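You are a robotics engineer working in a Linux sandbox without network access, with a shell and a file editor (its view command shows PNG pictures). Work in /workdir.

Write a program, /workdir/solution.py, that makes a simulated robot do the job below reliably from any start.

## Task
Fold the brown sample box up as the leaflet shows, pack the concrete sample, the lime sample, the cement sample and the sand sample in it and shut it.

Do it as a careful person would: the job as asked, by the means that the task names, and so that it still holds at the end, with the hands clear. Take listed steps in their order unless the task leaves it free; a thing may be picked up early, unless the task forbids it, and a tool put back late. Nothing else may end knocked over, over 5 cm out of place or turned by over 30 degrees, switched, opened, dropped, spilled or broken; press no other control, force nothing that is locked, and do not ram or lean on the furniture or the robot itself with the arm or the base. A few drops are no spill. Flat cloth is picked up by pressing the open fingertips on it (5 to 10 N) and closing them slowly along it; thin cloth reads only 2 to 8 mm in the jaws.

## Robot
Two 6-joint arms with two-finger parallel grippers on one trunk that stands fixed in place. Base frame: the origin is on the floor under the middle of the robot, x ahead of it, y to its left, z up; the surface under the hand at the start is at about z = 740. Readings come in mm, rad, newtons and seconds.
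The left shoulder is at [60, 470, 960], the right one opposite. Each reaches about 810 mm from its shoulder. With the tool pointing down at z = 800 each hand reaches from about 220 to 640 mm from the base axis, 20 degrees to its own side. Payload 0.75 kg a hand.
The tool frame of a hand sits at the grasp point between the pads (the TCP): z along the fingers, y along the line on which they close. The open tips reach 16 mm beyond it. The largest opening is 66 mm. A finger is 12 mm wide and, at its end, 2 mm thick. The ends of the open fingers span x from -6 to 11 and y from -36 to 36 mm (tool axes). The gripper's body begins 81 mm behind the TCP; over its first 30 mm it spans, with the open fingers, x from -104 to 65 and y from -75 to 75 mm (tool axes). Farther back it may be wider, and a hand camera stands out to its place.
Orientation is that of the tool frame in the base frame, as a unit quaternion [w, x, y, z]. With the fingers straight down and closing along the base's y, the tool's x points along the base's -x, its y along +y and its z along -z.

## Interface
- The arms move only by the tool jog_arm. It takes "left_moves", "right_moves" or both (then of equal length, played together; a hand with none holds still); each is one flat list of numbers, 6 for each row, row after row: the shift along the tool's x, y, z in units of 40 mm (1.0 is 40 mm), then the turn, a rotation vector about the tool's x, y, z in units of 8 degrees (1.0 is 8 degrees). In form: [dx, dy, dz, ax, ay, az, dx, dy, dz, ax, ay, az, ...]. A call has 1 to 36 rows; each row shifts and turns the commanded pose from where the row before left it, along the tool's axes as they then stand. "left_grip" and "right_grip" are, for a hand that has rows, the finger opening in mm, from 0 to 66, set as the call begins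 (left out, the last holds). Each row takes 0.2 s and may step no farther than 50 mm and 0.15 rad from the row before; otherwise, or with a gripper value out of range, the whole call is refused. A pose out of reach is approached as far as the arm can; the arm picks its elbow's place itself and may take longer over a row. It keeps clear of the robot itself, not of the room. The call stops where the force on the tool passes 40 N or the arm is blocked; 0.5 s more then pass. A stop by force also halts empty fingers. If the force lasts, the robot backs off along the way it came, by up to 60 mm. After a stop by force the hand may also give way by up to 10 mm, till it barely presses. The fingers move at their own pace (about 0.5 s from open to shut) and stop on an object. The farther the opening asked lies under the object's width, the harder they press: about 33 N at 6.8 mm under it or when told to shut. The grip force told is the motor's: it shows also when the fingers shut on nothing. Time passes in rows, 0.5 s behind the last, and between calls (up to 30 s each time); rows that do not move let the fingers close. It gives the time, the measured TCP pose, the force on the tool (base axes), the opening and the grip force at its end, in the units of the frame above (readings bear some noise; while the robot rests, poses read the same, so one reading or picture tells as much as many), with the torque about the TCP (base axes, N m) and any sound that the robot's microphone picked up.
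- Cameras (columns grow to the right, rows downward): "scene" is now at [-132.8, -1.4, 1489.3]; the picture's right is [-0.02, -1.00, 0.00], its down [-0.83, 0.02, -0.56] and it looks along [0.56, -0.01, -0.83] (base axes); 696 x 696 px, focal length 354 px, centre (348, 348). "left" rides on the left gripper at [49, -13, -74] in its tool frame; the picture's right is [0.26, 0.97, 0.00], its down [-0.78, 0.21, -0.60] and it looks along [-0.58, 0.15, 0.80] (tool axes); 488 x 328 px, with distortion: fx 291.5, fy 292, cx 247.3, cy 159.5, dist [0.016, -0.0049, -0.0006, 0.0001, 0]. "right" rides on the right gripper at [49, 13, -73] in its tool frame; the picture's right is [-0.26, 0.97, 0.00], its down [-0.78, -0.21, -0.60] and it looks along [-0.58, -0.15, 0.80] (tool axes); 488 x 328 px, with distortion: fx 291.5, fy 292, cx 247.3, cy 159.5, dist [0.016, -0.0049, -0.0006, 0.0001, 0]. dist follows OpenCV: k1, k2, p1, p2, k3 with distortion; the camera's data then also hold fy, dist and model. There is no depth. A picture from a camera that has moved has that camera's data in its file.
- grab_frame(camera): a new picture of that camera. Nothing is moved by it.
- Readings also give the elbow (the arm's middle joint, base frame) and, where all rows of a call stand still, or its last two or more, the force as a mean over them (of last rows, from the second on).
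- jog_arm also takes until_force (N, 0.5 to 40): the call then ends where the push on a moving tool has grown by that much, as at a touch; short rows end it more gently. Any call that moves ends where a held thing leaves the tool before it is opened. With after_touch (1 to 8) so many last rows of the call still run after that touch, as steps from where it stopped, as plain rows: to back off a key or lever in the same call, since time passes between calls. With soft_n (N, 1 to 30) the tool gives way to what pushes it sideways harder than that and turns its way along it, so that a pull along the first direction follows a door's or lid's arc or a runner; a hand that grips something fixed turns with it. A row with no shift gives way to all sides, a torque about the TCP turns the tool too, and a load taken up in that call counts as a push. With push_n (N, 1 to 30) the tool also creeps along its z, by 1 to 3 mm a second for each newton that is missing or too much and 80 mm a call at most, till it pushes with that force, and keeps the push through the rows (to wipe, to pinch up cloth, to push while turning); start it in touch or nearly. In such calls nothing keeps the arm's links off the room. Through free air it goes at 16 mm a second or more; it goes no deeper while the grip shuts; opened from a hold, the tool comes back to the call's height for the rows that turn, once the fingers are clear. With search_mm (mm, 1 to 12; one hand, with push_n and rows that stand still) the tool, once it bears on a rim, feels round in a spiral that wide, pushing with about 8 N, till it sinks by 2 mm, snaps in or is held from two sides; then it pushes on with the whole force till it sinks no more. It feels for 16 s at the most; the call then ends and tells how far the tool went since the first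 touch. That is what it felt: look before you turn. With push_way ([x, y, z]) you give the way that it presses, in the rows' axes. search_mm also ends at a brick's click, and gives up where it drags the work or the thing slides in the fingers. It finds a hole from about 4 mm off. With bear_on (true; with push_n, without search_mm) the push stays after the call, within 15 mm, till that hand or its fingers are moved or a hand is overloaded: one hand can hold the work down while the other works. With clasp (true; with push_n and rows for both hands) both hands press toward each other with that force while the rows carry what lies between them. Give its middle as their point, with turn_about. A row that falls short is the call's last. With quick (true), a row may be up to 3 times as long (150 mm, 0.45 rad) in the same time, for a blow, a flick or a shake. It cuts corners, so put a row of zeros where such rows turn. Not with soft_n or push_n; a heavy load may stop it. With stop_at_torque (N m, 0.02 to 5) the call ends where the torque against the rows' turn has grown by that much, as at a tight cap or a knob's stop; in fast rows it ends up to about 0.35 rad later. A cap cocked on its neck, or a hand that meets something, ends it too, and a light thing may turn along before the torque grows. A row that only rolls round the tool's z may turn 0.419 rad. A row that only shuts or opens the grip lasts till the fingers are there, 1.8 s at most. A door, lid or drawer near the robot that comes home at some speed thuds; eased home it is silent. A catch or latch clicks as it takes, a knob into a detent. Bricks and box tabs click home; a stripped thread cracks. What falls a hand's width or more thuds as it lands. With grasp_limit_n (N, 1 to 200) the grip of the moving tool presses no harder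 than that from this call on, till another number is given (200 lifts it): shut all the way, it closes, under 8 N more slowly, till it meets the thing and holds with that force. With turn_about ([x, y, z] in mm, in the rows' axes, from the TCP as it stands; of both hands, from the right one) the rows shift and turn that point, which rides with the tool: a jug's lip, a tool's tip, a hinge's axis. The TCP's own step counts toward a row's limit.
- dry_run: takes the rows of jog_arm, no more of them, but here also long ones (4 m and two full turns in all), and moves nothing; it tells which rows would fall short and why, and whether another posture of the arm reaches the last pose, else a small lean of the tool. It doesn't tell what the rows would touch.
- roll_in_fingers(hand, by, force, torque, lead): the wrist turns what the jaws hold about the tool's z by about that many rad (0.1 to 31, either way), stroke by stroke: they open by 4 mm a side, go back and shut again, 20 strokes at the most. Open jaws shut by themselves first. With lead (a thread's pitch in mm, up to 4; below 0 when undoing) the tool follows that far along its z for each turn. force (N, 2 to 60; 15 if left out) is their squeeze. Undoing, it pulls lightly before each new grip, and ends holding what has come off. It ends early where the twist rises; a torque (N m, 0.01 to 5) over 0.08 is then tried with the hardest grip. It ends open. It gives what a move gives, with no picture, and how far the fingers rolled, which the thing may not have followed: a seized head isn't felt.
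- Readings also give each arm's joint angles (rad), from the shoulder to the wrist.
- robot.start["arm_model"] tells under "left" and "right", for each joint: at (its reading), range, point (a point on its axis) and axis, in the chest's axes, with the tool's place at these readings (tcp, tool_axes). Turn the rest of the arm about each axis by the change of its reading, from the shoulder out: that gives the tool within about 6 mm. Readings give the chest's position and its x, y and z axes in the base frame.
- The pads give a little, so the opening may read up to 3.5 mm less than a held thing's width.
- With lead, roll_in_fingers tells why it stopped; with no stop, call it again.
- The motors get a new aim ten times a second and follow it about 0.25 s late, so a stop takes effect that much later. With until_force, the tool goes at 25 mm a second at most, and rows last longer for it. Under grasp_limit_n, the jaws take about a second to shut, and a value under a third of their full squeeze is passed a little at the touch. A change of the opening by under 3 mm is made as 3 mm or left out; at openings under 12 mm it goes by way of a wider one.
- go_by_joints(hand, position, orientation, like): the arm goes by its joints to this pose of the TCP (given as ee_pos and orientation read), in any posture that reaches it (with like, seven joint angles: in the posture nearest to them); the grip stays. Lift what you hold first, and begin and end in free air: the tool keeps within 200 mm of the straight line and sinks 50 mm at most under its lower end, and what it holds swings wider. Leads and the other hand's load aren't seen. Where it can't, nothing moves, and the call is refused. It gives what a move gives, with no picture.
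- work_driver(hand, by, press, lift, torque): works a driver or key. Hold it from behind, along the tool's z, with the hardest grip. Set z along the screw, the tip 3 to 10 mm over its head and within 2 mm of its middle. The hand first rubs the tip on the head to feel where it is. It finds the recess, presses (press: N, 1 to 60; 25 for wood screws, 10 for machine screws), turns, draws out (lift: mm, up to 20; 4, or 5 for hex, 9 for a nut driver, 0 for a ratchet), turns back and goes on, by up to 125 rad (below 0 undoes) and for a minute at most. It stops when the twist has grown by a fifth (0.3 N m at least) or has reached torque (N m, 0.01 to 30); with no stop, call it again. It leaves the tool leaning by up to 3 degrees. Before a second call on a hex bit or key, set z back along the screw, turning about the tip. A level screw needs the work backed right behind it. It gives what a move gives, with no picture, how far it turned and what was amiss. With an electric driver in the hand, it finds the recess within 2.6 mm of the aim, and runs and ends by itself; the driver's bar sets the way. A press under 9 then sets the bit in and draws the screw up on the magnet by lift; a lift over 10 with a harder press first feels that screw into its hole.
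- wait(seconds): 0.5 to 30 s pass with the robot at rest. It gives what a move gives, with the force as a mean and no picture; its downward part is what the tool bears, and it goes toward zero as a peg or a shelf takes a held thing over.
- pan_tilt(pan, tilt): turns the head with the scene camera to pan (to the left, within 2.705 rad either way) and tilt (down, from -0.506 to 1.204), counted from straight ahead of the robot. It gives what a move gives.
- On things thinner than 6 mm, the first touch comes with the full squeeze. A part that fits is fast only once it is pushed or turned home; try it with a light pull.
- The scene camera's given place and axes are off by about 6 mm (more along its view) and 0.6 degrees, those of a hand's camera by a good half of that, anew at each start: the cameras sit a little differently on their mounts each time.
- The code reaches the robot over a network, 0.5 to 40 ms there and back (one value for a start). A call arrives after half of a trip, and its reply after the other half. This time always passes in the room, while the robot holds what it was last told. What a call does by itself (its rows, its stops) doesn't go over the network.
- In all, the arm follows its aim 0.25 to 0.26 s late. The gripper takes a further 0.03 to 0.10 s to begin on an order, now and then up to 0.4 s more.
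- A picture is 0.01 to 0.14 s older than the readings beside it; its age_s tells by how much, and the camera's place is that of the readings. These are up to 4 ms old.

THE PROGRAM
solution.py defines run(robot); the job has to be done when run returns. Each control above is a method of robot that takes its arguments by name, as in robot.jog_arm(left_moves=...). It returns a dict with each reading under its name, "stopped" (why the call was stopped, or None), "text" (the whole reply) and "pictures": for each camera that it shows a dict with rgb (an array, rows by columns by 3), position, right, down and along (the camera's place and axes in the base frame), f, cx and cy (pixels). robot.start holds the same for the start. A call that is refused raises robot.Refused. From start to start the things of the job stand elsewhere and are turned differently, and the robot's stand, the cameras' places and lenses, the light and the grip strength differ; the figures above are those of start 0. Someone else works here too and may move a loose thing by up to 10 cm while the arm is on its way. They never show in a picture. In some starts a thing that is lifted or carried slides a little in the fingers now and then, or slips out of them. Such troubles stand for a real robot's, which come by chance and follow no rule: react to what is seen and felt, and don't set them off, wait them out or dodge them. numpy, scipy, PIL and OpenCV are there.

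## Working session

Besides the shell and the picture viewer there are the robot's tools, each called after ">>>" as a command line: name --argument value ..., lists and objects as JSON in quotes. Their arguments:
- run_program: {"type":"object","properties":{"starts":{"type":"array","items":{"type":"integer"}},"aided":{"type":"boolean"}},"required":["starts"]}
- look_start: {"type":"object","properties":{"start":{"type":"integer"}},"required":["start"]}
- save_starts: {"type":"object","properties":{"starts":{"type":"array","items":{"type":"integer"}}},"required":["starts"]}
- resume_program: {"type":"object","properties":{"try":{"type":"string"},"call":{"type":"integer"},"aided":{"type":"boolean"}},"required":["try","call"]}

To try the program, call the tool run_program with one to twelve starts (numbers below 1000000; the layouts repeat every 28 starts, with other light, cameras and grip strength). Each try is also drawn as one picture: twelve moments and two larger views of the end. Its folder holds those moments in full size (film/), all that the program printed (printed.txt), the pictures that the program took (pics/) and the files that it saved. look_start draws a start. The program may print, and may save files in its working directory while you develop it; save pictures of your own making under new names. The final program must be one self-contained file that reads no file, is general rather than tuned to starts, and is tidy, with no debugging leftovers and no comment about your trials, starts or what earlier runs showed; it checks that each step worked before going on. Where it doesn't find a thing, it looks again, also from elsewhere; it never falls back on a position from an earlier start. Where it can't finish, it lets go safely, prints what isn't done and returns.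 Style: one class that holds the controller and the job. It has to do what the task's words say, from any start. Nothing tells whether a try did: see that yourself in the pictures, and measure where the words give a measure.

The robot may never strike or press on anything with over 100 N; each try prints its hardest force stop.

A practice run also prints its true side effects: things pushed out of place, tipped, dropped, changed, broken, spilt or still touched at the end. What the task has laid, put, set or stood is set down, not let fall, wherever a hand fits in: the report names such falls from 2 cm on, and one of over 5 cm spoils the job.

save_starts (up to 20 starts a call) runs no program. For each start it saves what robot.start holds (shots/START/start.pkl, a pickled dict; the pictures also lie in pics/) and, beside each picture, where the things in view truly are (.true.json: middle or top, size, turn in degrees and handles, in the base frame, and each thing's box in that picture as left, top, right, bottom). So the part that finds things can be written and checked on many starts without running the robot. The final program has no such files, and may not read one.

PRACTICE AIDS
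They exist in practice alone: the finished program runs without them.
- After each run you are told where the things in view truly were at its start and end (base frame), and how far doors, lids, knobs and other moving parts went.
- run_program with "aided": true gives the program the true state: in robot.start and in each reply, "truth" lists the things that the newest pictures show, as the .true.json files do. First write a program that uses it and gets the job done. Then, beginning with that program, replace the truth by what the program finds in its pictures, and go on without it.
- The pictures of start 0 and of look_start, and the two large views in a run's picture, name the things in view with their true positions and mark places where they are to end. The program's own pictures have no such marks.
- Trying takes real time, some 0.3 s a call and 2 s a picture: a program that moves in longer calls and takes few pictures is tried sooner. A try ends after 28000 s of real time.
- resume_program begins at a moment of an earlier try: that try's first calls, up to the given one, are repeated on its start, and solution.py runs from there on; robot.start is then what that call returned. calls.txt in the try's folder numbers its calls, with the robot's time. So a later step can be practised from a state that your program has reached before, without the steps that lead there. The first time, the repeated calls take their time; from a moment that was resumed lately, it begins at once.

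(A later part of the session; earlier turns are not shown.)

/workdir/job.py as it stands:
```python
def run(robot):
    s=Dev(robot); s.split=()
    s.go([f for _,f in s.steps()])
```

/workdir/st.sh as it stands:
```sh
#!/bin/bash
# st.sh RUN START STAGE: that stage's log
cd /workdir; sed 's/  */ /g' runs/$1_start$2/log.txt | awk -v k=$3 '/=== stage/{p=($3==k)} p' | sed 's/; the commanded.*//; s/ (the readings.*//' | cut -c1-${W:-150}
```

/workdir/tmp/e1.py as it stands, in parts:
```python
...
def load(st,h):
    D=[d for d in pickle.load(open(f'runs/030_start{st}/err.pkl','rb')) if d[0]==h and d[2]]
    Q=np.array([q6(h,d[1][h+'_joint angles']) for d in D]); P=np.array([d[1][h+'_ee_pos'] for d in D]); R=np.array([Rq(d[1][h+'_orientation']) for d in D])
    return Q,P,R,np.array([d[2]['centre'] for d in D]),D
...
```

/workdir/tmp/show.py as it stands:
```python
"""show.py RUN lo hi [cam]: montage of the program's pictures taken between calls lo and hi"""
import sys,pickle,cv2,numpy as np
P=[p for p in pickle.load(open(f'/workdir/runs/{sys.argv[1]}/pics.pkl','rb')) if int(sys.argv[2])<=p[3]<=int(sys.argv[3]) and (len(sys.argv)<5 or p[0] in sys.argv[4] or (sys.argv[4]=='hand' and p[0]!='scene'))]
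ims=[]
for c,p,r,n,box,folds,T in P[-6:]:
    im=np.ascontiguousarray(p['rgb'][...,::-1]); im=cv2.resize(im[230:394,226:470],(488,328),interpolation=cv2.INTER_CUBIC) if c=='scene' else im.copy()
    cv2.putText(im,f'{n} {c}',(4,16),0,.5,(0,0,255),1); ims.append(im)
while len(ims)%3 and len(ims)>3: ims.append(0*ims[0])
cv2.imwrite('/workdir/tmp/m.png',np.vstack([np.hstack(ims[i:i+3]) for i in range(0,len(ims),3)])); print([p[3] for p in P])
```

```bash
cd /workdir; ./st.sh 058 7 11; python3 tmp/show.py 058_start7 830 870
```

```text
=== stage 11 after call 822
track ['scene'] 0.98 [398.4 62.6 181.6] 
track ['scene'] 0.99 [398.7 62.6 181.5] 
[1478] bear_down l(10,-77,28)e(10,-9,-18)w36F(1,1,4) 
track ['scene'] 0.99 [398.5 62.7 181.6] 
[1491] lay_lid_over r(10,24,84)e(10,-5,0)F(5,6,6) box(399,65,-180.0,t0) lid=46 bw=91 
[1492] lead r(6,72,35)e(6,0,-3)F(6,6,5) box(403,65,-179.0,t0) lid=51 
[1492] lead r(-2,73,38)e(-2,1,0)F(5,7,3) box(408,66,-177.0,t0) lid=57 
[1493] lead r(-2,73,38)e(-2,1,0)F(6,8,3) lid=64 
[1494] lead r(-2,73,38)e(-2,1,0)F(7,8,3) lid=68 
[1495] lead r(-1,73,38)e(-1,1,0)F(4,7,2) 
track ['scene'] 1.03 [409. 69.6 183. ] lid=70 
[1498] tuck_flap l(1,-76,73)e(1,-2,-1)w36 box(408,66,-178.0,t0) 
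[1502] tuck_flap l(-2,-62,67)e(-2,-4,1)w37F(4,-16,4) r(6,64,38)e(6,-8,0)F(7,18,4) box(411,76,-178.0,t0) fl=114 lid=69 
[1504] tuck_flap l(2,-62,46)e(2,-4,-6)w36F(3,-14,2) r(7,62,40)e(7,-10,2)F(9,22,4) box(411,77,-178.0,t1) fl=122 lid=78 BE+=98 
[1505] tuck_flap l(0,-69,49)e(0,-3,-3)w36 r(3,66,41)e(3,-6,3)F(3,4,5) box(411,77,-178.0,t0) fl=92 lid=83 bw=87 BE+=92 
[1507] tuck_flap l(0,-89,85)e(0,1,0)w36 
[1512] lead l(0,-50,58)e(0,-2,0)w0F(4,-3,13) fl=90 lid=86 bw=86 BE+=89 
[1513] lead l(-5,-44,58)e(-5,4,8)w0F(6,-4,16) 
[1514] lead l(-5,-44,57)e(-5,4,9)w0F(-5,4,19) 
[1515] lead l(-5,-44,57)e(-5,4,9)w0F(-7,6,24) 
wait20 box(410,79,-177.0,t0) fl=89 wt=82 lid=88 
[1538] press_lid r(-3,103,96)e(-3,3,-4) 
[1539] lift_off l(0,-51,59)e(3,-5,-13)w0 box(406,84,-178.0,t0) fl=91 iw=97 lid=86 
wait10 box(405,85,-178.0,t0) 
travel box(305,505,177.0,t41) fl=69 lid=34 bw=43 
track ['scene', 'right'] 0.00 [409. 69.6 183. ] back wall=88 lid=92 
[830, 841, 862, 865]
```

View /workdir/runs/058_start7/film.png

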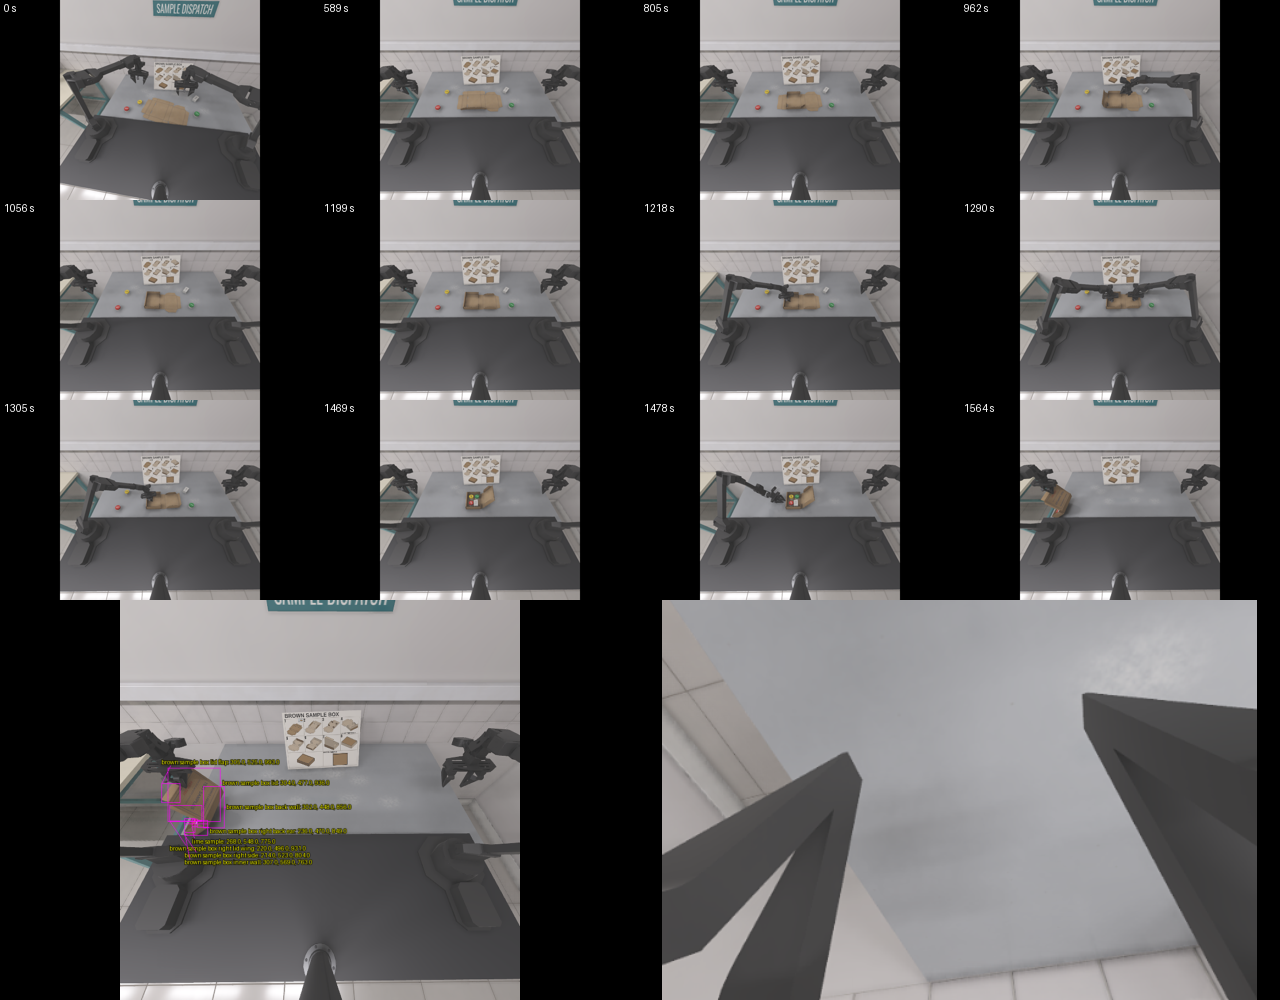

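```bash
cd /workdir; cat > tmp/tabs.py <<'E'
import pickle,numpy as np,glob
for d in sorted(glob.glob('runs/05[5-9]_start*')):
    last=None
    for c,p,r,n,box,folds,T in pickle.load(open(d+'/pics.pkl','rb')):
        if 'inner wall' in T and T['inner wall']['now']>80:
            a=tuple(T[k]['now'] for k in ('front wall','wall top','inner wall'))
            if last is None or abs(np.subtract(a,last)).max()>1:
                A=np.radians(np.cumsum(a)); L=np.array([42.9,6.7,43.8]); print(d[5:],n,a,'tip v,z',np.round([-71.6-L@np.cos(A),1.45+L@np.sin(A)],1),[T[k]['now'] for k in ('left front ear','right front ear','left side','right side')]); last=a
E
python3 tmp/tabs.py; ./st.sh 058 7 5 | grep -v "let_go\|^track \['scene'\] [01]\.[0-9]* \[[^]]*\] *$" | tail -32 | cut -c1-120
```

```text
055_start0 412 (89.5, 76.7, 102.1) tip v,z [-64.2   2.2] [89.5, 89.6, 88.4, 90.0]
055_start0 426 (89.3, 88.8, 90.2) tip v,z [-64.1   0.8] [89.5, 89.5, 89.0, 90.0]
055_start1 413 (89.4, 79.3, 99.5) tip v,z [-64.1   1.9] [89.5, 89.5, 89.3, 89.7]
055_start1 427 (89.3, 92.1, 87.0) tip v,z [-64.2   0.4] [89.5, 89.5, 89.3, 89.7]
055_start10 358 (89.4, 81.1, 97.9) tip v,z [-64.2   1.7] [89.6, 89.6, 90.1, 90.0]
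055_start10 372 (89.3, 91.0, 88.1) tip v,z [-64.2   0.5] [89.5, 89.5, 90.1, 90.0]
055_start21 466 (89.5, 75.1, 103.6) tip v,z [-64.1   2.3] [89.5, 89.5, 88.3, 88.3]
055_start21 480 (89.3, 86.6, 92.5) tip v,z [-64.2   1. ] [89.5, 89.5, 88.9, 88.9]
055_start23 392 (89.4, 78.9, 100.0) tip v,z [-64.2   1.9] [89.5, 89.5, 89.3, 88.9]
055_start23 406 (89.3, 89.7, 89.3) tip v,z [-64.1   0.7] [89.5, 89.5, 89.3, 89.1]
055_start3 347 (89.4, 80.5, 98.4) tip v,z [-64.2   1.7] [89.6, 89.5, 90.3, 89.6]
055_start3 361 (89.3, 92.0, 87.0) tip v,z [-64.1   0.4] [89.5, 89.5, 90.3, 89.6]
055_start5 393 (89.5, 76.5, 102.3) tip v,z [-64.2   2.2] [89.6, 89.6, 89.3, 90.3]
055_start5 407 (89.3, 89.1, 90.0) tip v,z [-64.2   0.8] [89.5, 89.5, 89.2, 90.3]
056_start1 427 (89.3, 92.1, 87.0) tip v,z [-64.2   0.4] [89.5, 89.5, 89.3, 89.7]
057_start1 427 (89.3, 92.1, 87.0) tip v,z [-64.2   0.4] [89.5, 89.5, 89.3, 89.7]
058_start0 541 (89.5, 70.3, 106.0) tip v,z [-62.5   3. ] [89.5, 89.5, 88.8, 89.7]
058_start0 588 (89.3, 70.3, 104.4) tip v,z [-61.3   3.1] [89.5, 89.6, 88.4, 89.4]
058_start7 554 (89.4, 80.6, 98.3) tip v,z [-64.2   1.7] [89.5, 89.5, 88.6, 88.6]
058_start7 862 (89.4, 82.0, 96.9) tip v,z [-64.1   1.6] [89.5, 89.5, 88.6, 89.9]
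[977] roll_front l(1,-46,70)e(1,4,4)w54F(5,-5,4) wt=58 iw=4 fw=79 FE-=88 FE+=87 
[978] roll_front l(1,-59,45)e(1,-1,-1)w51F(4,-6,6) wt=64 iw=5 fw=80 
[979] roll_front l(0,-58,45)e(0,0,0)w51F(4,-5,4) wt=62 fw=82 
[980] roll_front l(1,-54,39)e(1,1,1)w48F(0,-2,-1) wt=64 iw=8 fw=89 FE-=97 FE+=97 S+=83 
[981] roll_front l(0,-53,35)e(0,2,4)w45F(4,-5,4) wt=67 iw=15 fw=91 FE-=100 FE+=100 S+=84 
[982] roll_front l(-3,-55,25)e(-3,0,0)w41F(3,-4,5) box(407,48,179.0,t0) wt=94 iw=9 FE-=93 FE+=92 S+=90 S-=90 
[983] roll_front l(-2,-55,23)e(-2,1,4)w36F(4,-4,8) wt=98 iw=16 fw=90 FE-=92 FE+=91 
[986] roll_front l(-2,-55,15)e(-2,2,3)w33F(3,-2,0) box(408,48,179.0,t0) iw=37 FE-=90 FE+=90 
[988] roll_front l(-2,-57,13)e(-2,2,6)w29F(5,-7,6) iw=46 
[990] roll_front l(-3,-59,10)e(-3,1,3)w24 box(408,47,179.0,t0) iw=56 
[991] roll_front l(-2,-60,10)e(-2,3,2)w23 iw=58 FE-=90 
[993] roll_front l(-1,-61,10)e(-1,4,2)w21 iw=61 fw=88 wt=97 
[994] roll_front l(-2,-61,10)e(-2,5,1)w21 box(407,48,179.0,t0) iw=65 wt=94 
[994] roll_front l(-2,-61,11)e(-2,7,1)w20 box(407,48,180.0,t0) iw=68 wt=92 
[996] roll_front l(-1,-62,11)e(-1,6,1)w20 iw=71 wt=90 
[997] roll_front l(-1,-65,12)e(-1,4,2)w14 box(406,48,180.0,t0) iw=96 wt=74 
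[998] roll_front l(0,-64,12)e(0,4,2)w13 iw=99 wt=73 
[1000] roll_front l(0,-66,11)e(0,2,1)w10 iw=110 fw=90 wt=70 S+=88 S-=88 
[1001] roll_front l(0,-67,11)e(0,2,1)w8 iw=100 wt=80 heard: click, click
[1003] roll_front l(0,-67,11)e(0,2,1)w8F(4,-3,16) 
[1004] roll_front l(0,-67,10)e(0,2,0)w9F(4,-3,16) 
[1005] roll_front l(0,-67,9)e(0,1,-1)w9F(-1,4,12) 
[1007] roll_front l(2,-70,0)e(2,-1,-10)w24 iw=98 
[1008] roll_front l(0,-70,75)e(0,-1,-5)w24 
[1016] click_front l(-1,-65,47)e(-1,1,0)w40 box(406,47,180.0,t0) 
[1016] click_front l(-1,-67,44)e(-1,-1,-2)w40F(2,0,7) 
[1017] click_front l(-1,-67,43)e(-1,-1,-3)w40F(-2,3,13) 
[1018] click_front l(0,-67,43)e(0,-1,-3)w39F(-3,6,18) 
[1019] click_front l(0,-67,44)e(0,-1,-2)w39F(-5,9,24) 
[1022] click_front l(-1,-68,91)e(-1,-2,1)w40 
[1024] lift_off r(-2,58,36)e(-3,0,8)w0 box(404,42,180.0,t0) 
track ['scene', 'left'] 1.00 [405.5 44.4 180.5] 
```

```bash
cd /workdir && wc -l src/*.py dev.py job.py && cat src/a_head.py src/b_ctrl.py
```

```text
  238 src/a_head.py
  276 src/b_ctrl.py
  144 src/c_sight.py
  160 src/d_find.py
  210 src/e_tools.py
  157 src/f_carry.py
  324 src/g_fold.py
  107 src/h_shut.py
   85 src/x_run.py
   82 dev.py
    3 job.py
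 1786 total
"""Fold the brown sample box as its leaflet shows, pack the four samples in it and shut it.

Lengths are in mm and forces in N; angles of the job are in degrees, those of the joints in rad.
The box frame has its origin on the table under the middle of the box's floor: v points to the
lid, u along the front wall and z up.
"""
import re
from contextlib import suppress
from functools import partial

import cv2
import numpy as np
from scipy import ndimage
from scipy.optimize import least_squares
from scipy.spatial.transform import Rotation

U, V, UP = np.eye(3)
ZERO = np.zeros(3)
TABLE = 740.0

# The arms: geometry, and how the soft joints answer to a load.
HANDS = ('left', 'right')
SIDE = {'left': 1, 'right': -1}
SHOULDER = {'left': np.array([60., 470., 960.]), 'right': np.array([60., -470., 960.])}
UPPER_ARM, FOREARM, WRIST_TO_TCP = np.array([59.55, 0., 300.]), 300.0, 199.8
JOINT_LOW = np.array([-3.054, -1.815, 0.035, -3.054, -1.833, -3.054])
JOINT_HIGH = np.array([3.054, 1.222, 3.107, 3.054, 2.199, 3.054])
JOINT_STIFFNESS = np.array([43, 265, 227, 10.4, 37, 10.4])
JOINT_LAG = np.array([1.5, 11.5, 8, 4, 5, 4]) * 1e-3
JOINT_SAG = np.array([0, -2, 0, 0, -1.5, 0]) * 1e-3
REACH = 585.0
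PLATFORM_EDGE, PLATFORM_TOP = 175.0, 833.0
TIP = np.array([2.5, 0., 16.])
OPEN = 66.0

# How far the readings may be off: six joint zeros, the arm's foot, a camera's place and turn.
ARM_SPREAD = np.array([.015, .008, .008, .045, .025, .045, 4, 4, 2])
CAMERA_SPREAD = {'left': np.array([2.5, 2.5, 3, .007, .007, .007]),
                 'right': np.array([2.5, 2.5, 3, .007, .007, .007]),
                 'scene': np.array([6, 6, 10, .011, .011, .011])}

CARD = 2.9


def blank_panels():
    """The blank's panels: name -> (parent, point on the hinge, way out from it, convex outlines)."""
    def band(near, far, half_near, half_far):
        return [(-half_near, near), (half_near, near), (half_far, far), (-half_far, far)]

    tabs = [[(s * 35, -162.7), (s * 70, -162.7), (s * 69, -165), (s * 36, -165)] for s in (1, -1)]
    panels = {
        'floor': (None, (0, 0), (0, 1), [band(-71.6, 71.7, 92, 92)]),
        'front wall': ('floor', (0, -71.6), (0, -1), [band(-71.6, -114.5, 92.5, 92.5)]),
        'wall top': ('front wall', (0, -114.5), (0, -1), [band(-114.5, -121.2, 89.5, 89.5)]),
        'inner wall': ('wall top', (0, -121.2), (0, -1), [band(-121.2, -162.7, 89.5, 87), *tabs]),
        'back wall': ('floor', (0, 71.7), (0, 1), [band(71.7, 114.8, 92.3, 92.3)]),
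        'lid': ('back wall', (0, 114.8), (0, 1), [band(114.8, 247.8, 87.5, 87.5)]),
        'flap': ('lid', (0, 247.8), (0, 1), [band(247.8, 282, 82.5, 71.7)])}
    for s in (1, -1):
        for name, parent, hinge, way, outline in (
                ('side', 'floor', (91.5, 0), (1, 0),
                 [(91.5, -68.2), (135.5, -68.2), (135.5, 68.2), (91.5, 68.2)]),
                ('back ear', ('side', s), (0, 68.2), (0, 1),
                 [(95.3, 68.2), (134, 68.2), (134, 100), (124, 117.3), (95.3, 117.3)]),
                ('front ear', ('side', s), (0, -68.2), (0, -1),
                 [(95.3, -68.2), (134.5, -68.2), (134.5, -104), (123, -124), (95.3, -124)]),
                ('wing', 'lid', (87, 0), (1, 0),
                 [(87, 239), (123.5, 227.3), (123.5, 157.7), (113, 139), (98, 124), (87, 120.7)])):
            mirror = np.array([s, 1])
            panels[name, s] = (parent, hinge * mirror, way * mirror, [outline * mirror])
    return panels


def slab_faces(outline):
    """Outward normals and offsets of the faces of a piece of card with this convex outline."""
    corners = np.array(outline, float)
    edges = np.roll(corners, -1, 0) - corners
    normals = np.c_[edges[:, 1], -edges[:, 0]] / np.hypot(*edges.T)[:, None]
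    normals *= np.sign(((corners - corners.mean(0)) * normals).sum(1))[:, None]
    return (np.vstack([np.c_[normals, np.zeros(len(corners))], UP, -UP]),
            np.r_[(corners * normals).sum(1), CARD, 0])


def rim_points(outlines):
    """Points along the upper and lower edges of a panel, and the way of the edge at each."""
    rows = []
    for outline in outlines:
        corners = np.array(outline, float)
        for a, b in zip(corners, np.roll(corners, -1, 0)):
            length = np.linalg.norm(b - a)
            for t in np.linspace(3, length - 3, int(length // 5)) if length > 9 else []:
                rows += [[*(a + (b - a) * t / length), z, *(b - a) / length, 0] for z in (0, CARD)]
    return np.array(rows)


PANELS = blank_panels()
FRONT = ['front wall', 'wall top', 'inner wall']
BACK = ['back wall', 'lid']
SLABS = [(i, *slab_faces(o)) for i, panel in enumerate(PANELS.values()) for o in panel[3]]
RIM = np.vstack([rim_points(panel[3]) for panel in PANELS.values()])
RIM_PANEL = np.concatenate([[i] * len(rim_points(p[3])) for i, p in enumerate(PANELS.values())])


def unit(vector):
    return np.asarray(vector, float) / np.linalg.norm(vector)


def spin(vector):
    """The rotation matrix of a rotation vector."""
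    return cv2.Rodrigues(np.array(vector, float))[0]


def turn(axis, degrees):
    return spin(unit(axis) * np.radians(degrees))


def turn_between(start, end):
    """The rotation vector, in the start's axes, that leads from one orientation to another."""
    return Rotation.from_matrix(start.T @ end).as_rotvec()


def cos_sin(degrees):
    return np.array([np.cos(np.radians(degrees)), np.sin(np.radians(degrees))])


def wrap(degrees):
    return (degrees + 180) % 360 - 180


def leaning(towards, lean, outwards=None, tilt=0):
    """Tool axes that point down with the camera on the side of `towards`; the hand's top leans
    that way by `lean` and then towards `outwards`, along which the fingers close, by `tilt`."""
    axes = turn(np.cross(UP, towards), lean) @ np.column_stack([towards, np.cross(towards, UP), -UP])
    return turn(np.cross(UP, outwards), tilt) @ axes if tilt else axes


def arm_links(hand, q):
    """The TCP's place and axes at these joint angles, and each joint's point and axis."""
    shoulder = SHOULDER[hand]
    waist = spin(UP * q[0])
    elbow = shoulder + waist @ spin(V * q[1]) @ UPPER_ARM
    forearm = waist @ spin(V * (q[1] + q[2]))
    wrist = elbow + forearm[:, 2] * FOREARM
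    rolled = forearm @ spin(UP * q[3])
    axes = rolled @ spin(V * q[4]) @ spin(UP * q[5])
    points = np.array([shoulder, shoulder, elbow, wrist, wrist, wrist])
    joint_axes = np.array([UP, waist[:, 1], waist[:, 1], forearm[:, 2], rolled[:, 1], axes[:, 2]])
    return wrist + axes[:, 2] * WRIST_TO_TCP, axes, points, joint_axes


def arm_joints(hand, tcp, axes):
    """The joint angles for a pose of the TCP, or None if it is out of reach."""
    wrist = tcp - WRIST_TO_TCP * axes[:, 2] - SHOULDER[hand]
    upper, crank = np.linalg.norm(UPPER_ARM), np.arctan2(UPPER_ARM[0], UPPER_ARM[2])
    cosine = (wrist @ wrist - upper ** 2 - FOREARM ** 2) / (2 * upper * FOREARM)
    if abs(cosine) > 1:
        return None
    bend = np.arccos(cosine)
    waist = np.arctan2(wrist[1], wrist[0])
    pitch = (np.arctan2(np.hypot(*wrist[:2]), wrist[2]) - crank
             - np.arctan2(FOREARM * np.sin(bend), upper + FOREARM * cosine))
    m = (spin(UP * waist) @ spin(V * (pitch + bend + crank))).T @ axes
    return np.array([waist, pitch, bend + crank, np.arctan2(m[1, 2], m[0, 2]),
                     np.arccos(np.clip(m[2, 2], -1, 1)), np.arctan2(m[2, 1], -m[2, 0])])


def panel_frames(pose, folds):
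    """For a box at pose (x, y, yaw) with these fold angles: each panel's turn and shift, which
    lead from the flat blank's coordinates to the base frame."""
    frames = {None: (turn(UP, pose[2]), np.array([pose[0], pose[1], TABLE]))}
    for name, (parent, hinge, way, _) in PANELS.items():
        axes, origin = frames[parent]
        if folds.get(name):
            fold, point = turn([way[1], -way[0], 0], folds[name]), np.array([*hinge, CARD / 2])
            axes, origin = axes @ fold, origin + axes @ (point - fold @ point)
        frames[name] = axes, origin
    return tuple(np.array([frames[name][k] for name in PANELS]) for k in (0, 1))


def on_panels(frames, panels, points):
    """Where points of the flat blank, each on its panel, lie in the base frame."""
    return np.einsum('nij,nj->ni', frames[0][panels], points) + frames[1][panels]


def project(view, points):
    """The pixels at which a view shows these points; far outside for those behind it."""
    seen = (points - view['eye']) @ view['axes']
    return seen[..., :2] / np.maximum(seen[..., 2:], 1) * view['focal'] + view['centre']


def rays(view, pixels):
    flat = (pixels - view['centre']) / view['focal']
    return np.concatenate([flat, np.ones_like(flat[..., :1])], -1) @ view['axes'].T


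def on_level(view, pixels, height):
    """The points at this height over the table that a view shows at these pixels."""
    ways = rays(view, np.asarray(pixels, float))
    return view['eye'] + ways * (TABLE + height - view['eye'][2]) / np.minimum(ways[..., 2:], -1e-6)


def shows_card(view, frames, pixels):
    """Whether the box, folded as the frames say, covers each of these pixels."""
    ways, covered = rays(view, pixels), np.zeros(len(pixels), bool)
    for panel, normals, offsets in SLABS:
        normals = normals @ frames[0][panel].T
        room = offsets - normals @ (view['eye'] - frames[1][panel])
        rate = normals @ ways.T + 1e-12
        depth = room[:, None] / rate
        covered |= np.where(rate < 0, depth, 0).max(0) < np.where(rate > 0, depth, np.inf).min(0)
    return covered


def sample(image, pixels):
    """An image's values at these pixels; NaN outside of it."""
    grid = np.clip(pixels, -9, 9999).astype(np.float32).reshape(-1, pixels.shape[-2], 2)
    values = cv2.remap(image, grid, None, cv2.INTER_LINEAR, borderMode=cv2.BORDER_CONSTANT,
                       borderValue=(np.nan,) * 3)
    return values.reshape(pixels.shape[:-1] + image.shape[2:])


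def table_grid(xs, ys, height=0):
    x, y = np.meshgrid(xs, ys, indexing='ij')
    return np.stack([x, y, np.full(x.shape, TABLE + height)], -1)


LEAFLET_SLOPE = 0.5

JAR_RADIUS, JAR_HEIGHT, JAR_LID = 23.5, 32.0, 13.0
BLOCK = np.array([70., 40., 28.])
CARRY_HEIGHT = 62
CONCRETE = 'concrete sample'
# The jars are told apart by their lids: how much of each lid's colour a pixel has.
LID_COLOURS = {
    'lime sample': lambda red, green, blue: np.log(red / green) / .65 - .25,
    'cement sample': lambda red, green, blue: np.log(green / np.maximum(red, blue)) / .35,
    'sand sample': lambda red, green, blue: np.log(np.minimum(green, red) / blue) / .5 - .45}
SAMPLES = (CONCRETE, *LID_COLOURS)


def corner_cloud(low, high):
    """Points over the surface of a block."""
    ticks = [np.linspace(a, b, int(np.ceil((b - a) / 12)) + 1) for a, b in zip(low, high)]
    grid = np.stack(np.meshgrid(*ticks, indexing='ij'), -1).reshape(-1, 3)
    return grid[((grid == low) | (grid == high)).any(1)]


# The gripper's rail, wrist, camera and spare mount, in tool axes.
HAND_BODY = {hand: np.vstack([corner_cloud(*block) for block in (
    ((-22, -75, -111), (28, 75, -81)), ((-25, -32, -200), (25, 32, -111)),
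    ((28, -13 * s - 18, -111), (66, -13 * s + 18, -68)), ((-108, -23, -140), (-25, 23, -92)))])
    for hand, s in SIDE.items()}
# The room that a carried sample takes up around the aimed point.
LOAD = corner_cloud((-36, -36, -19), (36, 36, 13))


def finger_cloud(width):
    """Points on the tapering fingers at this opening, in tool axes."""
    back = np.arange(0, 98, 8.)
    swell = np.minimum(back, 73) * .34
    return np.vstack([np.c_[2.5 + x * (5.5 + swell), y * (width / 2 + (2 + swell) * outer), 16 - back]
                      for x in (-1, 0, 1) for y in (-1, 1) for outer in (0, 1)])


class BoxPacker:
    """The controller of the two arms, the sight, and the job."""

    def __init__(self, robot):
        self.robot = robot
        self.reading = robot.start
        self.clicks = 0
        self.in_step = True
        self.arm_error = {hand: np.zeros(9) for hand in HANDS}
        self.camera_error = {camera: np.zeros(6) for camera in CAMERA_SPREAD}
        self.table_colour = {}
        self.mount = {}
        self.commanded, self.aimed, self.joints, self.lag, self.trim = {}, {}, {}, {}, {}
        for hand in HANDS:
            tcp, axes = self.read_pose(hand)
            picture = robot.start['pictures'][hand]
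            self.mount[hand] = (axes.T @ (picture['position'] - tcp), axes.T @ self.axes_of(picture))
            self.take_command(hand, tcp, axes)
        self.box = np.zeros(3)
        self.folds = {}
        self.folding = []
        self.front_hand, self.lid_hand = HANDS
        self.holding_down = self.in_hand = None
        self.samples = {}
        self.leaflet = None
        self.table_edge = 0.0

    # ---------------------------------------------------------------- the arms

    def read_pose(self, hand):
        w, x, y, z = self.reading[hand + '_orientation']
        return np.array(self.reading[hand + '_ee_pos'], float), Rotation.from_quat([x, y, z, w]).as_matrix()

    def read_joints(self, hand):
        angles, s = self.reading[hand + '_joint angles'], -SIDE[hand]
        return np.array([s * angles[0], angles[1], angles[3], s * angles[4], angles[5], s * angles[6]])

    def true_pose(self, hand, q=None, error=None):
        """Where the TCP truly is at these readings of the joints."""
        error = self.arm_error[hand] if error is None else error
        tcp, axes = arm_links(hand, (self.read_joints(hand) if q is None else q) + error[:6])[:2]
        return tcp + error[6:], axes

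    def take_command(self, hand, tcp, axes):
        """Note the pose that the robot now holds as its command for this hand."""
        self.commanded[hand] = tcp, axes
        self.joints[hand] = self.read_joints(hand)
        self.aimed[hand] = (*self.true_pose(hand), ZERO, ZERO)
        self.lag[hand], self.trim[hand] = np.zeros(6), np.zeros(6)

    def joints_for(self, hand, aim):
        """The readings at which the hand meets an aim: (point, tool axes, that point in the tool
        frame, force to exert there). None if the arm cannot get there."""
        point, axes, offset, _ = aim
        q = arm_joints(hand, point - axes @ offset - self.arm_error[hand][6:], axes)
        if q is None:
            return None
        q = q - self.arm_error[hand][:6]
        return q if (q > JOINT_LOW).all() and (q < JOINT_HIGH).all() else None

    def stretch(self, hand, aim):
        """How far the wrist is from the shoulder at an aim."""
        point, axes, offset, _ = aim
        wrist = point - axes @ (offset + UP * WRIST_TO_TCP)
        return np.linalg.norm(wrist - self.arm_error[hand][6:] - SHOULDER[hand])

    def command_for(self, hand, aim):
        """The pose to command so that the soft joints come to rest at the aim, with its force."""
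        q = self.joints_for(hand, aim)
        if q is None:
            raise RuntimeError(f'the {hand} hand cannot reach {aim[0].round()}')
        q = q + self.trim[hand]
        self.lag[hand] = np.clip(self.lag[hand] + 4 * (q - self.joints[hand]), -JOINT_LAG, JOINT_LAG)
        self.joints[hand] = q
        tcp, axes, points, joint_axes = arm_links(hand, q)
        torque = np.cross(joint_axes, tcp + axes @ aim[2] - points) @ aim[3] / 1000
        q = q + torque / JOINT_STIFFNESS + self.lag[hand] + JOINT_SAG
        return arm_links(hand, np.clip(q, JOINT_LOW + .005, JOINT_HIGH - .005))[:2]

    def note(self, reply):
        self.reading = {**self.reading, **reply}
        self.clicks += sum(line.count('click') for line in reply['text'].split('\n') if 'heard' in line)

    def move(self, paths, grip=None, step=30, rows=1, force_step=3, **options):
        """Lead each hand through its aims, all in step, by at most `step` mm a row."""
        paths = {hand: path if isinstance(path, list) else [path] for hand, path in paths.items()}
        goals = []
        for leg in range(max(map(len, paths.values()))):
            count, legs = rows, {}
            for hand, path in paths.items():
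                point, axes, offset, force = aim = path[min(leg, len(path) - 1)]
                point0, axes0, offset0, force0 = self.aimed[hand]
                point0, twist = point0 + axes0 @ (offset - offset0), turn_between(axes0, axes)
                legs[hand] = point0, point - point0, axes0, twist, offset, force0, force - force0
                self.aimed[hand] = aim
                count = max(count, np.linalg.norm(point - point0) / step, np.linalg.norm(twist) / .14,
                            np.linalg.norm(force - force0) / force_step)
            for t in np.linspace(0, 1, int(np.ceil(count - 1e-6)) + 1)[1:]:
                goals.append({
                    hand: self.command_for(hand, (point + shift * t, axes @ spin(twist * t), offset, force + rise * t))
                    for hand, (point, shift, axes, twist, offset, force, rise) in legs.items()})
        options.update({hand + '_grip': float(width) for hand, width in (grip or {}).items()})
        self.jog(goals, options)

    def rows_to(self, goals):
        """The rows of one call that lead through the first of these goals (a pose for each hand),
        and the number of the row at which each is reached."""
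        rows, ends = {hand: [] for hand in goals[0]}, [0]
        for goal in goals:
            legs = {hand: (tcp - self.commanded[hand][0], turn_between(self.commanded[hand][1], axes))
                    for hand, (tcp, axes) in goal.items()}
            count = 1 + int(max(max(np.linalg.norm(shift) / 49, np.linalg.norm(twist) / .148)
                                for shift, twist in legs.values()))
            if ends[-1] + count > 36:
                break
            for hand, (shift, twist) in legs.items():
                for i in range(count):
                    axes = self.commanded[hand][1] @ spin(twist * i / count)
                    rows[hand] += (np.r_[axes.T @ shift / 40, np.degrees(twist) / 8] / count).tolist()
            ends.append(ends[-1] + count)
            self.commanded.update(goal)
        return {hand + '_moves': moves for hand, moves in rows.items()}, ends[1:]

    def jog(self, goals, options):
        """Command these goals, one a row. Card that springs from the fingers is no reason to give up."""
        repeats = 3
        while goals:
            moves, ends = self.rows_to(goals)
            self.note(self.robot.jog_arm(**moves, **options))
            if stop := self.reading['stopped']:
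                self.in_step, repeats = False, repeats - 1
                if self.in_hand or 'left the tool' not in stop or not repeats:
                    for hand in HANDS:
                        self.take_command(hand, *self.read_pose(hand))
                    raise RuntimeError(stop)
                goals = [{**self.commanded, **goal} for goal in goals]
                self.commanded = {hand: self.read_pose(hand) for hand in HANDS}
                ends = [end for end in ends if end < int(re.search(r'\d+', stop).group())]
            goals = goals[len(ends):]

    def make_up(self, hand):
        """From now on, add to the hand's commands most of what its readings differ from the aim."""
        miss = self.joints_for(hand, self.aimed[hand]) - self.read_joints(hand)
        self.trim[hand] = self.trim[hand] + .8 * miss * (abs(miss) > .0012)

    def settle(self, *hands):
        """In free air: bring the hands exactly to their aims."""
        for _ in range(2):
            for hand in hands:
                self.make_up(hand)
            self.move({hand: self.aimed[hand] for hand in hands})

    def lead(self, hand, aims, step=6):
        """Lead a hand through aims against a springy load, making up for its miss at each."""
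        for aim in aims:
            self.make_up(hand)
            self.move({hand: aim}, step=step)

    def wait(self, seconds):
        self.note(self.robot.wait(seconds=seconds))

    @staticmethod
    def above(aim, height=110):
        """An aim lifted to this height if it is lower, and without its force."""
        point, axes, offset, _ = aim
        return np.array([*point[:2], max(point[2], TABLE + height)]), axes, offset, ZERO

    @staticmethod
    def backed(aim, distance, aside=0):
        """An aim drawn back along the fingers, and shifted towards the camera's side."""
        return aim[0] + aim[1] @ [aside, 0, -distance], *aim[1:]

    def way_between(self, hand, start, end):
        """Aims along which the joints turn evenly from one aim to another, with no dip between."""
        ends = [self.joints_for(hand, aim) for aim in (start, end)]
        if ends[0] is None or ends[1] is None:
            raise RuntimeError(f'the {hand} hand cannot reach {end[0].round()}')
        way, low, change = [], (start[0] + start[1] @ (end[2] - start[2]))[2], abs(ends[1] - ends[0])
        count = max(change.max() / .12, np.linalg.norm(turn_between(start[1], end[1])) / .11, change[:3].max() / .07)
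        for t in np.linspace(0, 1, int(count) + 2)[1:]:
            tcp, axes = self.true_pose(hand, ends[0] + (ends[1] - ends[0]) * t)
            way.append(self.above((tcp + axes @ end[2], axes, end[2], ZERO), low + (end[0][2] - low) * t - TABLE))
        return way

    def route(self, hand, aims, height):
        """The way from where the hand is to over these aims, at this height or as the box demands."""
        way = [self.above(self.aimed[hand], height)]
        for aim in aims:
            way += self.way_between(hand, way[-1], self.above(aim, height))
        return list(map(self.above, way, ndimage.maximum_filter1d([self.clear_height(hand, aim) for aim in way], 3)))

    def travel(self, aims, grip=None, height=110):
        """Lift the hands and take them over their aims."""
        self.trim.update({hand: np.zeros(6) for hand in aims})
        self.move({hand: self.route(hand, [aim], height) for hand, aim in aims.items()}, grip, step=45)

    def clear_height(self, hand, aim):
        """The height to which an aim has to be lifted for the hand and its load to be over the box."""
        cloud = np.vstack([self.hand_cloud(hand, aim), aim[0] + LOAD * (self.in_hand == hand)])
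        top = on_panels(panel_frames(self.box, self.folds), RIM_PANEL, RIM[:, :3])[:, 2].max()
        margin = 24 if top > TABLE + 100 else 12
        rises = np.arange(0, top + margin - cloud[:, 2].min(), 6)[::-1]
        return aim[0][2] - TABLE + next((rise + 8 for rise in rises if self.card_gap(cloud + rise * UP) < margin), 0)

    def park(self, *hands):
        """Take the hands to their own sides, out of the scene camera's way."""
        rests = {hand: (np.array([310., SIDE[hand] * 500, 975.]), leaning(-U, 0), TIP, ZERO) for hand in hands}
        rests = {hand: aim for hand, aim in rests.items() if np.linalg.norm(aim[0] - self.aimed[hand][0]) > 40}
        if rests:
            self.travel(rests)
        if len(hands) == 2 and not self.in_step:
            self.get_in_step()

    def get_in_step(self):
        """A stop leaves the robot's command unknown by some millimetres: set it outright."""
        for hand in HANDS:
            tcp, axes = self.read_pose(hand)
            self.note(self.robot.go_by_joints(
                hand=hand, position=tcp.tolist(), like=self.reading[hand + '_joint angles'],
                orientation=np.roll(Rotation.from_matrix(axes).as_quat(), 1).tolist()))
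            self.commanded[hand] = tcp, axes
        self.in_step = True

    @staticmethod
    def hand_cloud(hand, aim, width=OPEN):
        """Points over the hand's body and its fingers at an aim."""
        point, axes, offset, _ = aim
        return point + (np.vstack([HAND_BODY[hand], finger_cloud(width)]) - offset) @ axes.T

    def clearance(self, hand, aim, width=OPEN):
        """The room that the hand has at an aim from the table, the platform and the leaflet."""
        cloud = self.hand_cloud(hand, aim, width)
        platform = np.hypot(np.maximum(cloud[:, 0] - PLATFORM_EDGE, 0),
                            np.maximum(cloud[:, 2] - PLATFORM_TOP, 0))
        table = cloud[:len(HAND_BODY[hand]), 2].min() - TABLE + 15
        return min(table, platform.min(), self.leaflet_gap(cloud).min())

    def card_gap(self, points):
        """How far these points keep from the box's card."""
        turns, shifts = panel_frames(self.box, self.folds)
        return min(((points - shifts[i]) @ (turns[i] @ normals.T) - offsets).max(1).min() for i, normals, offsets in SLABS)

    def leaflet_gap(self, points):
        """How far points are in front of the leaflet or beside it."""
        middle, along, half = self.leaflet
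        away = points - middle
        ahead = away @ np.cross(UP, along) + LEAFLET_SLOPE * away[:, 2]
        beside = np.maximum(abs(away @ along) - half, 0)
        return np.hypot(np.maximum(ahead, 0), beside)
```

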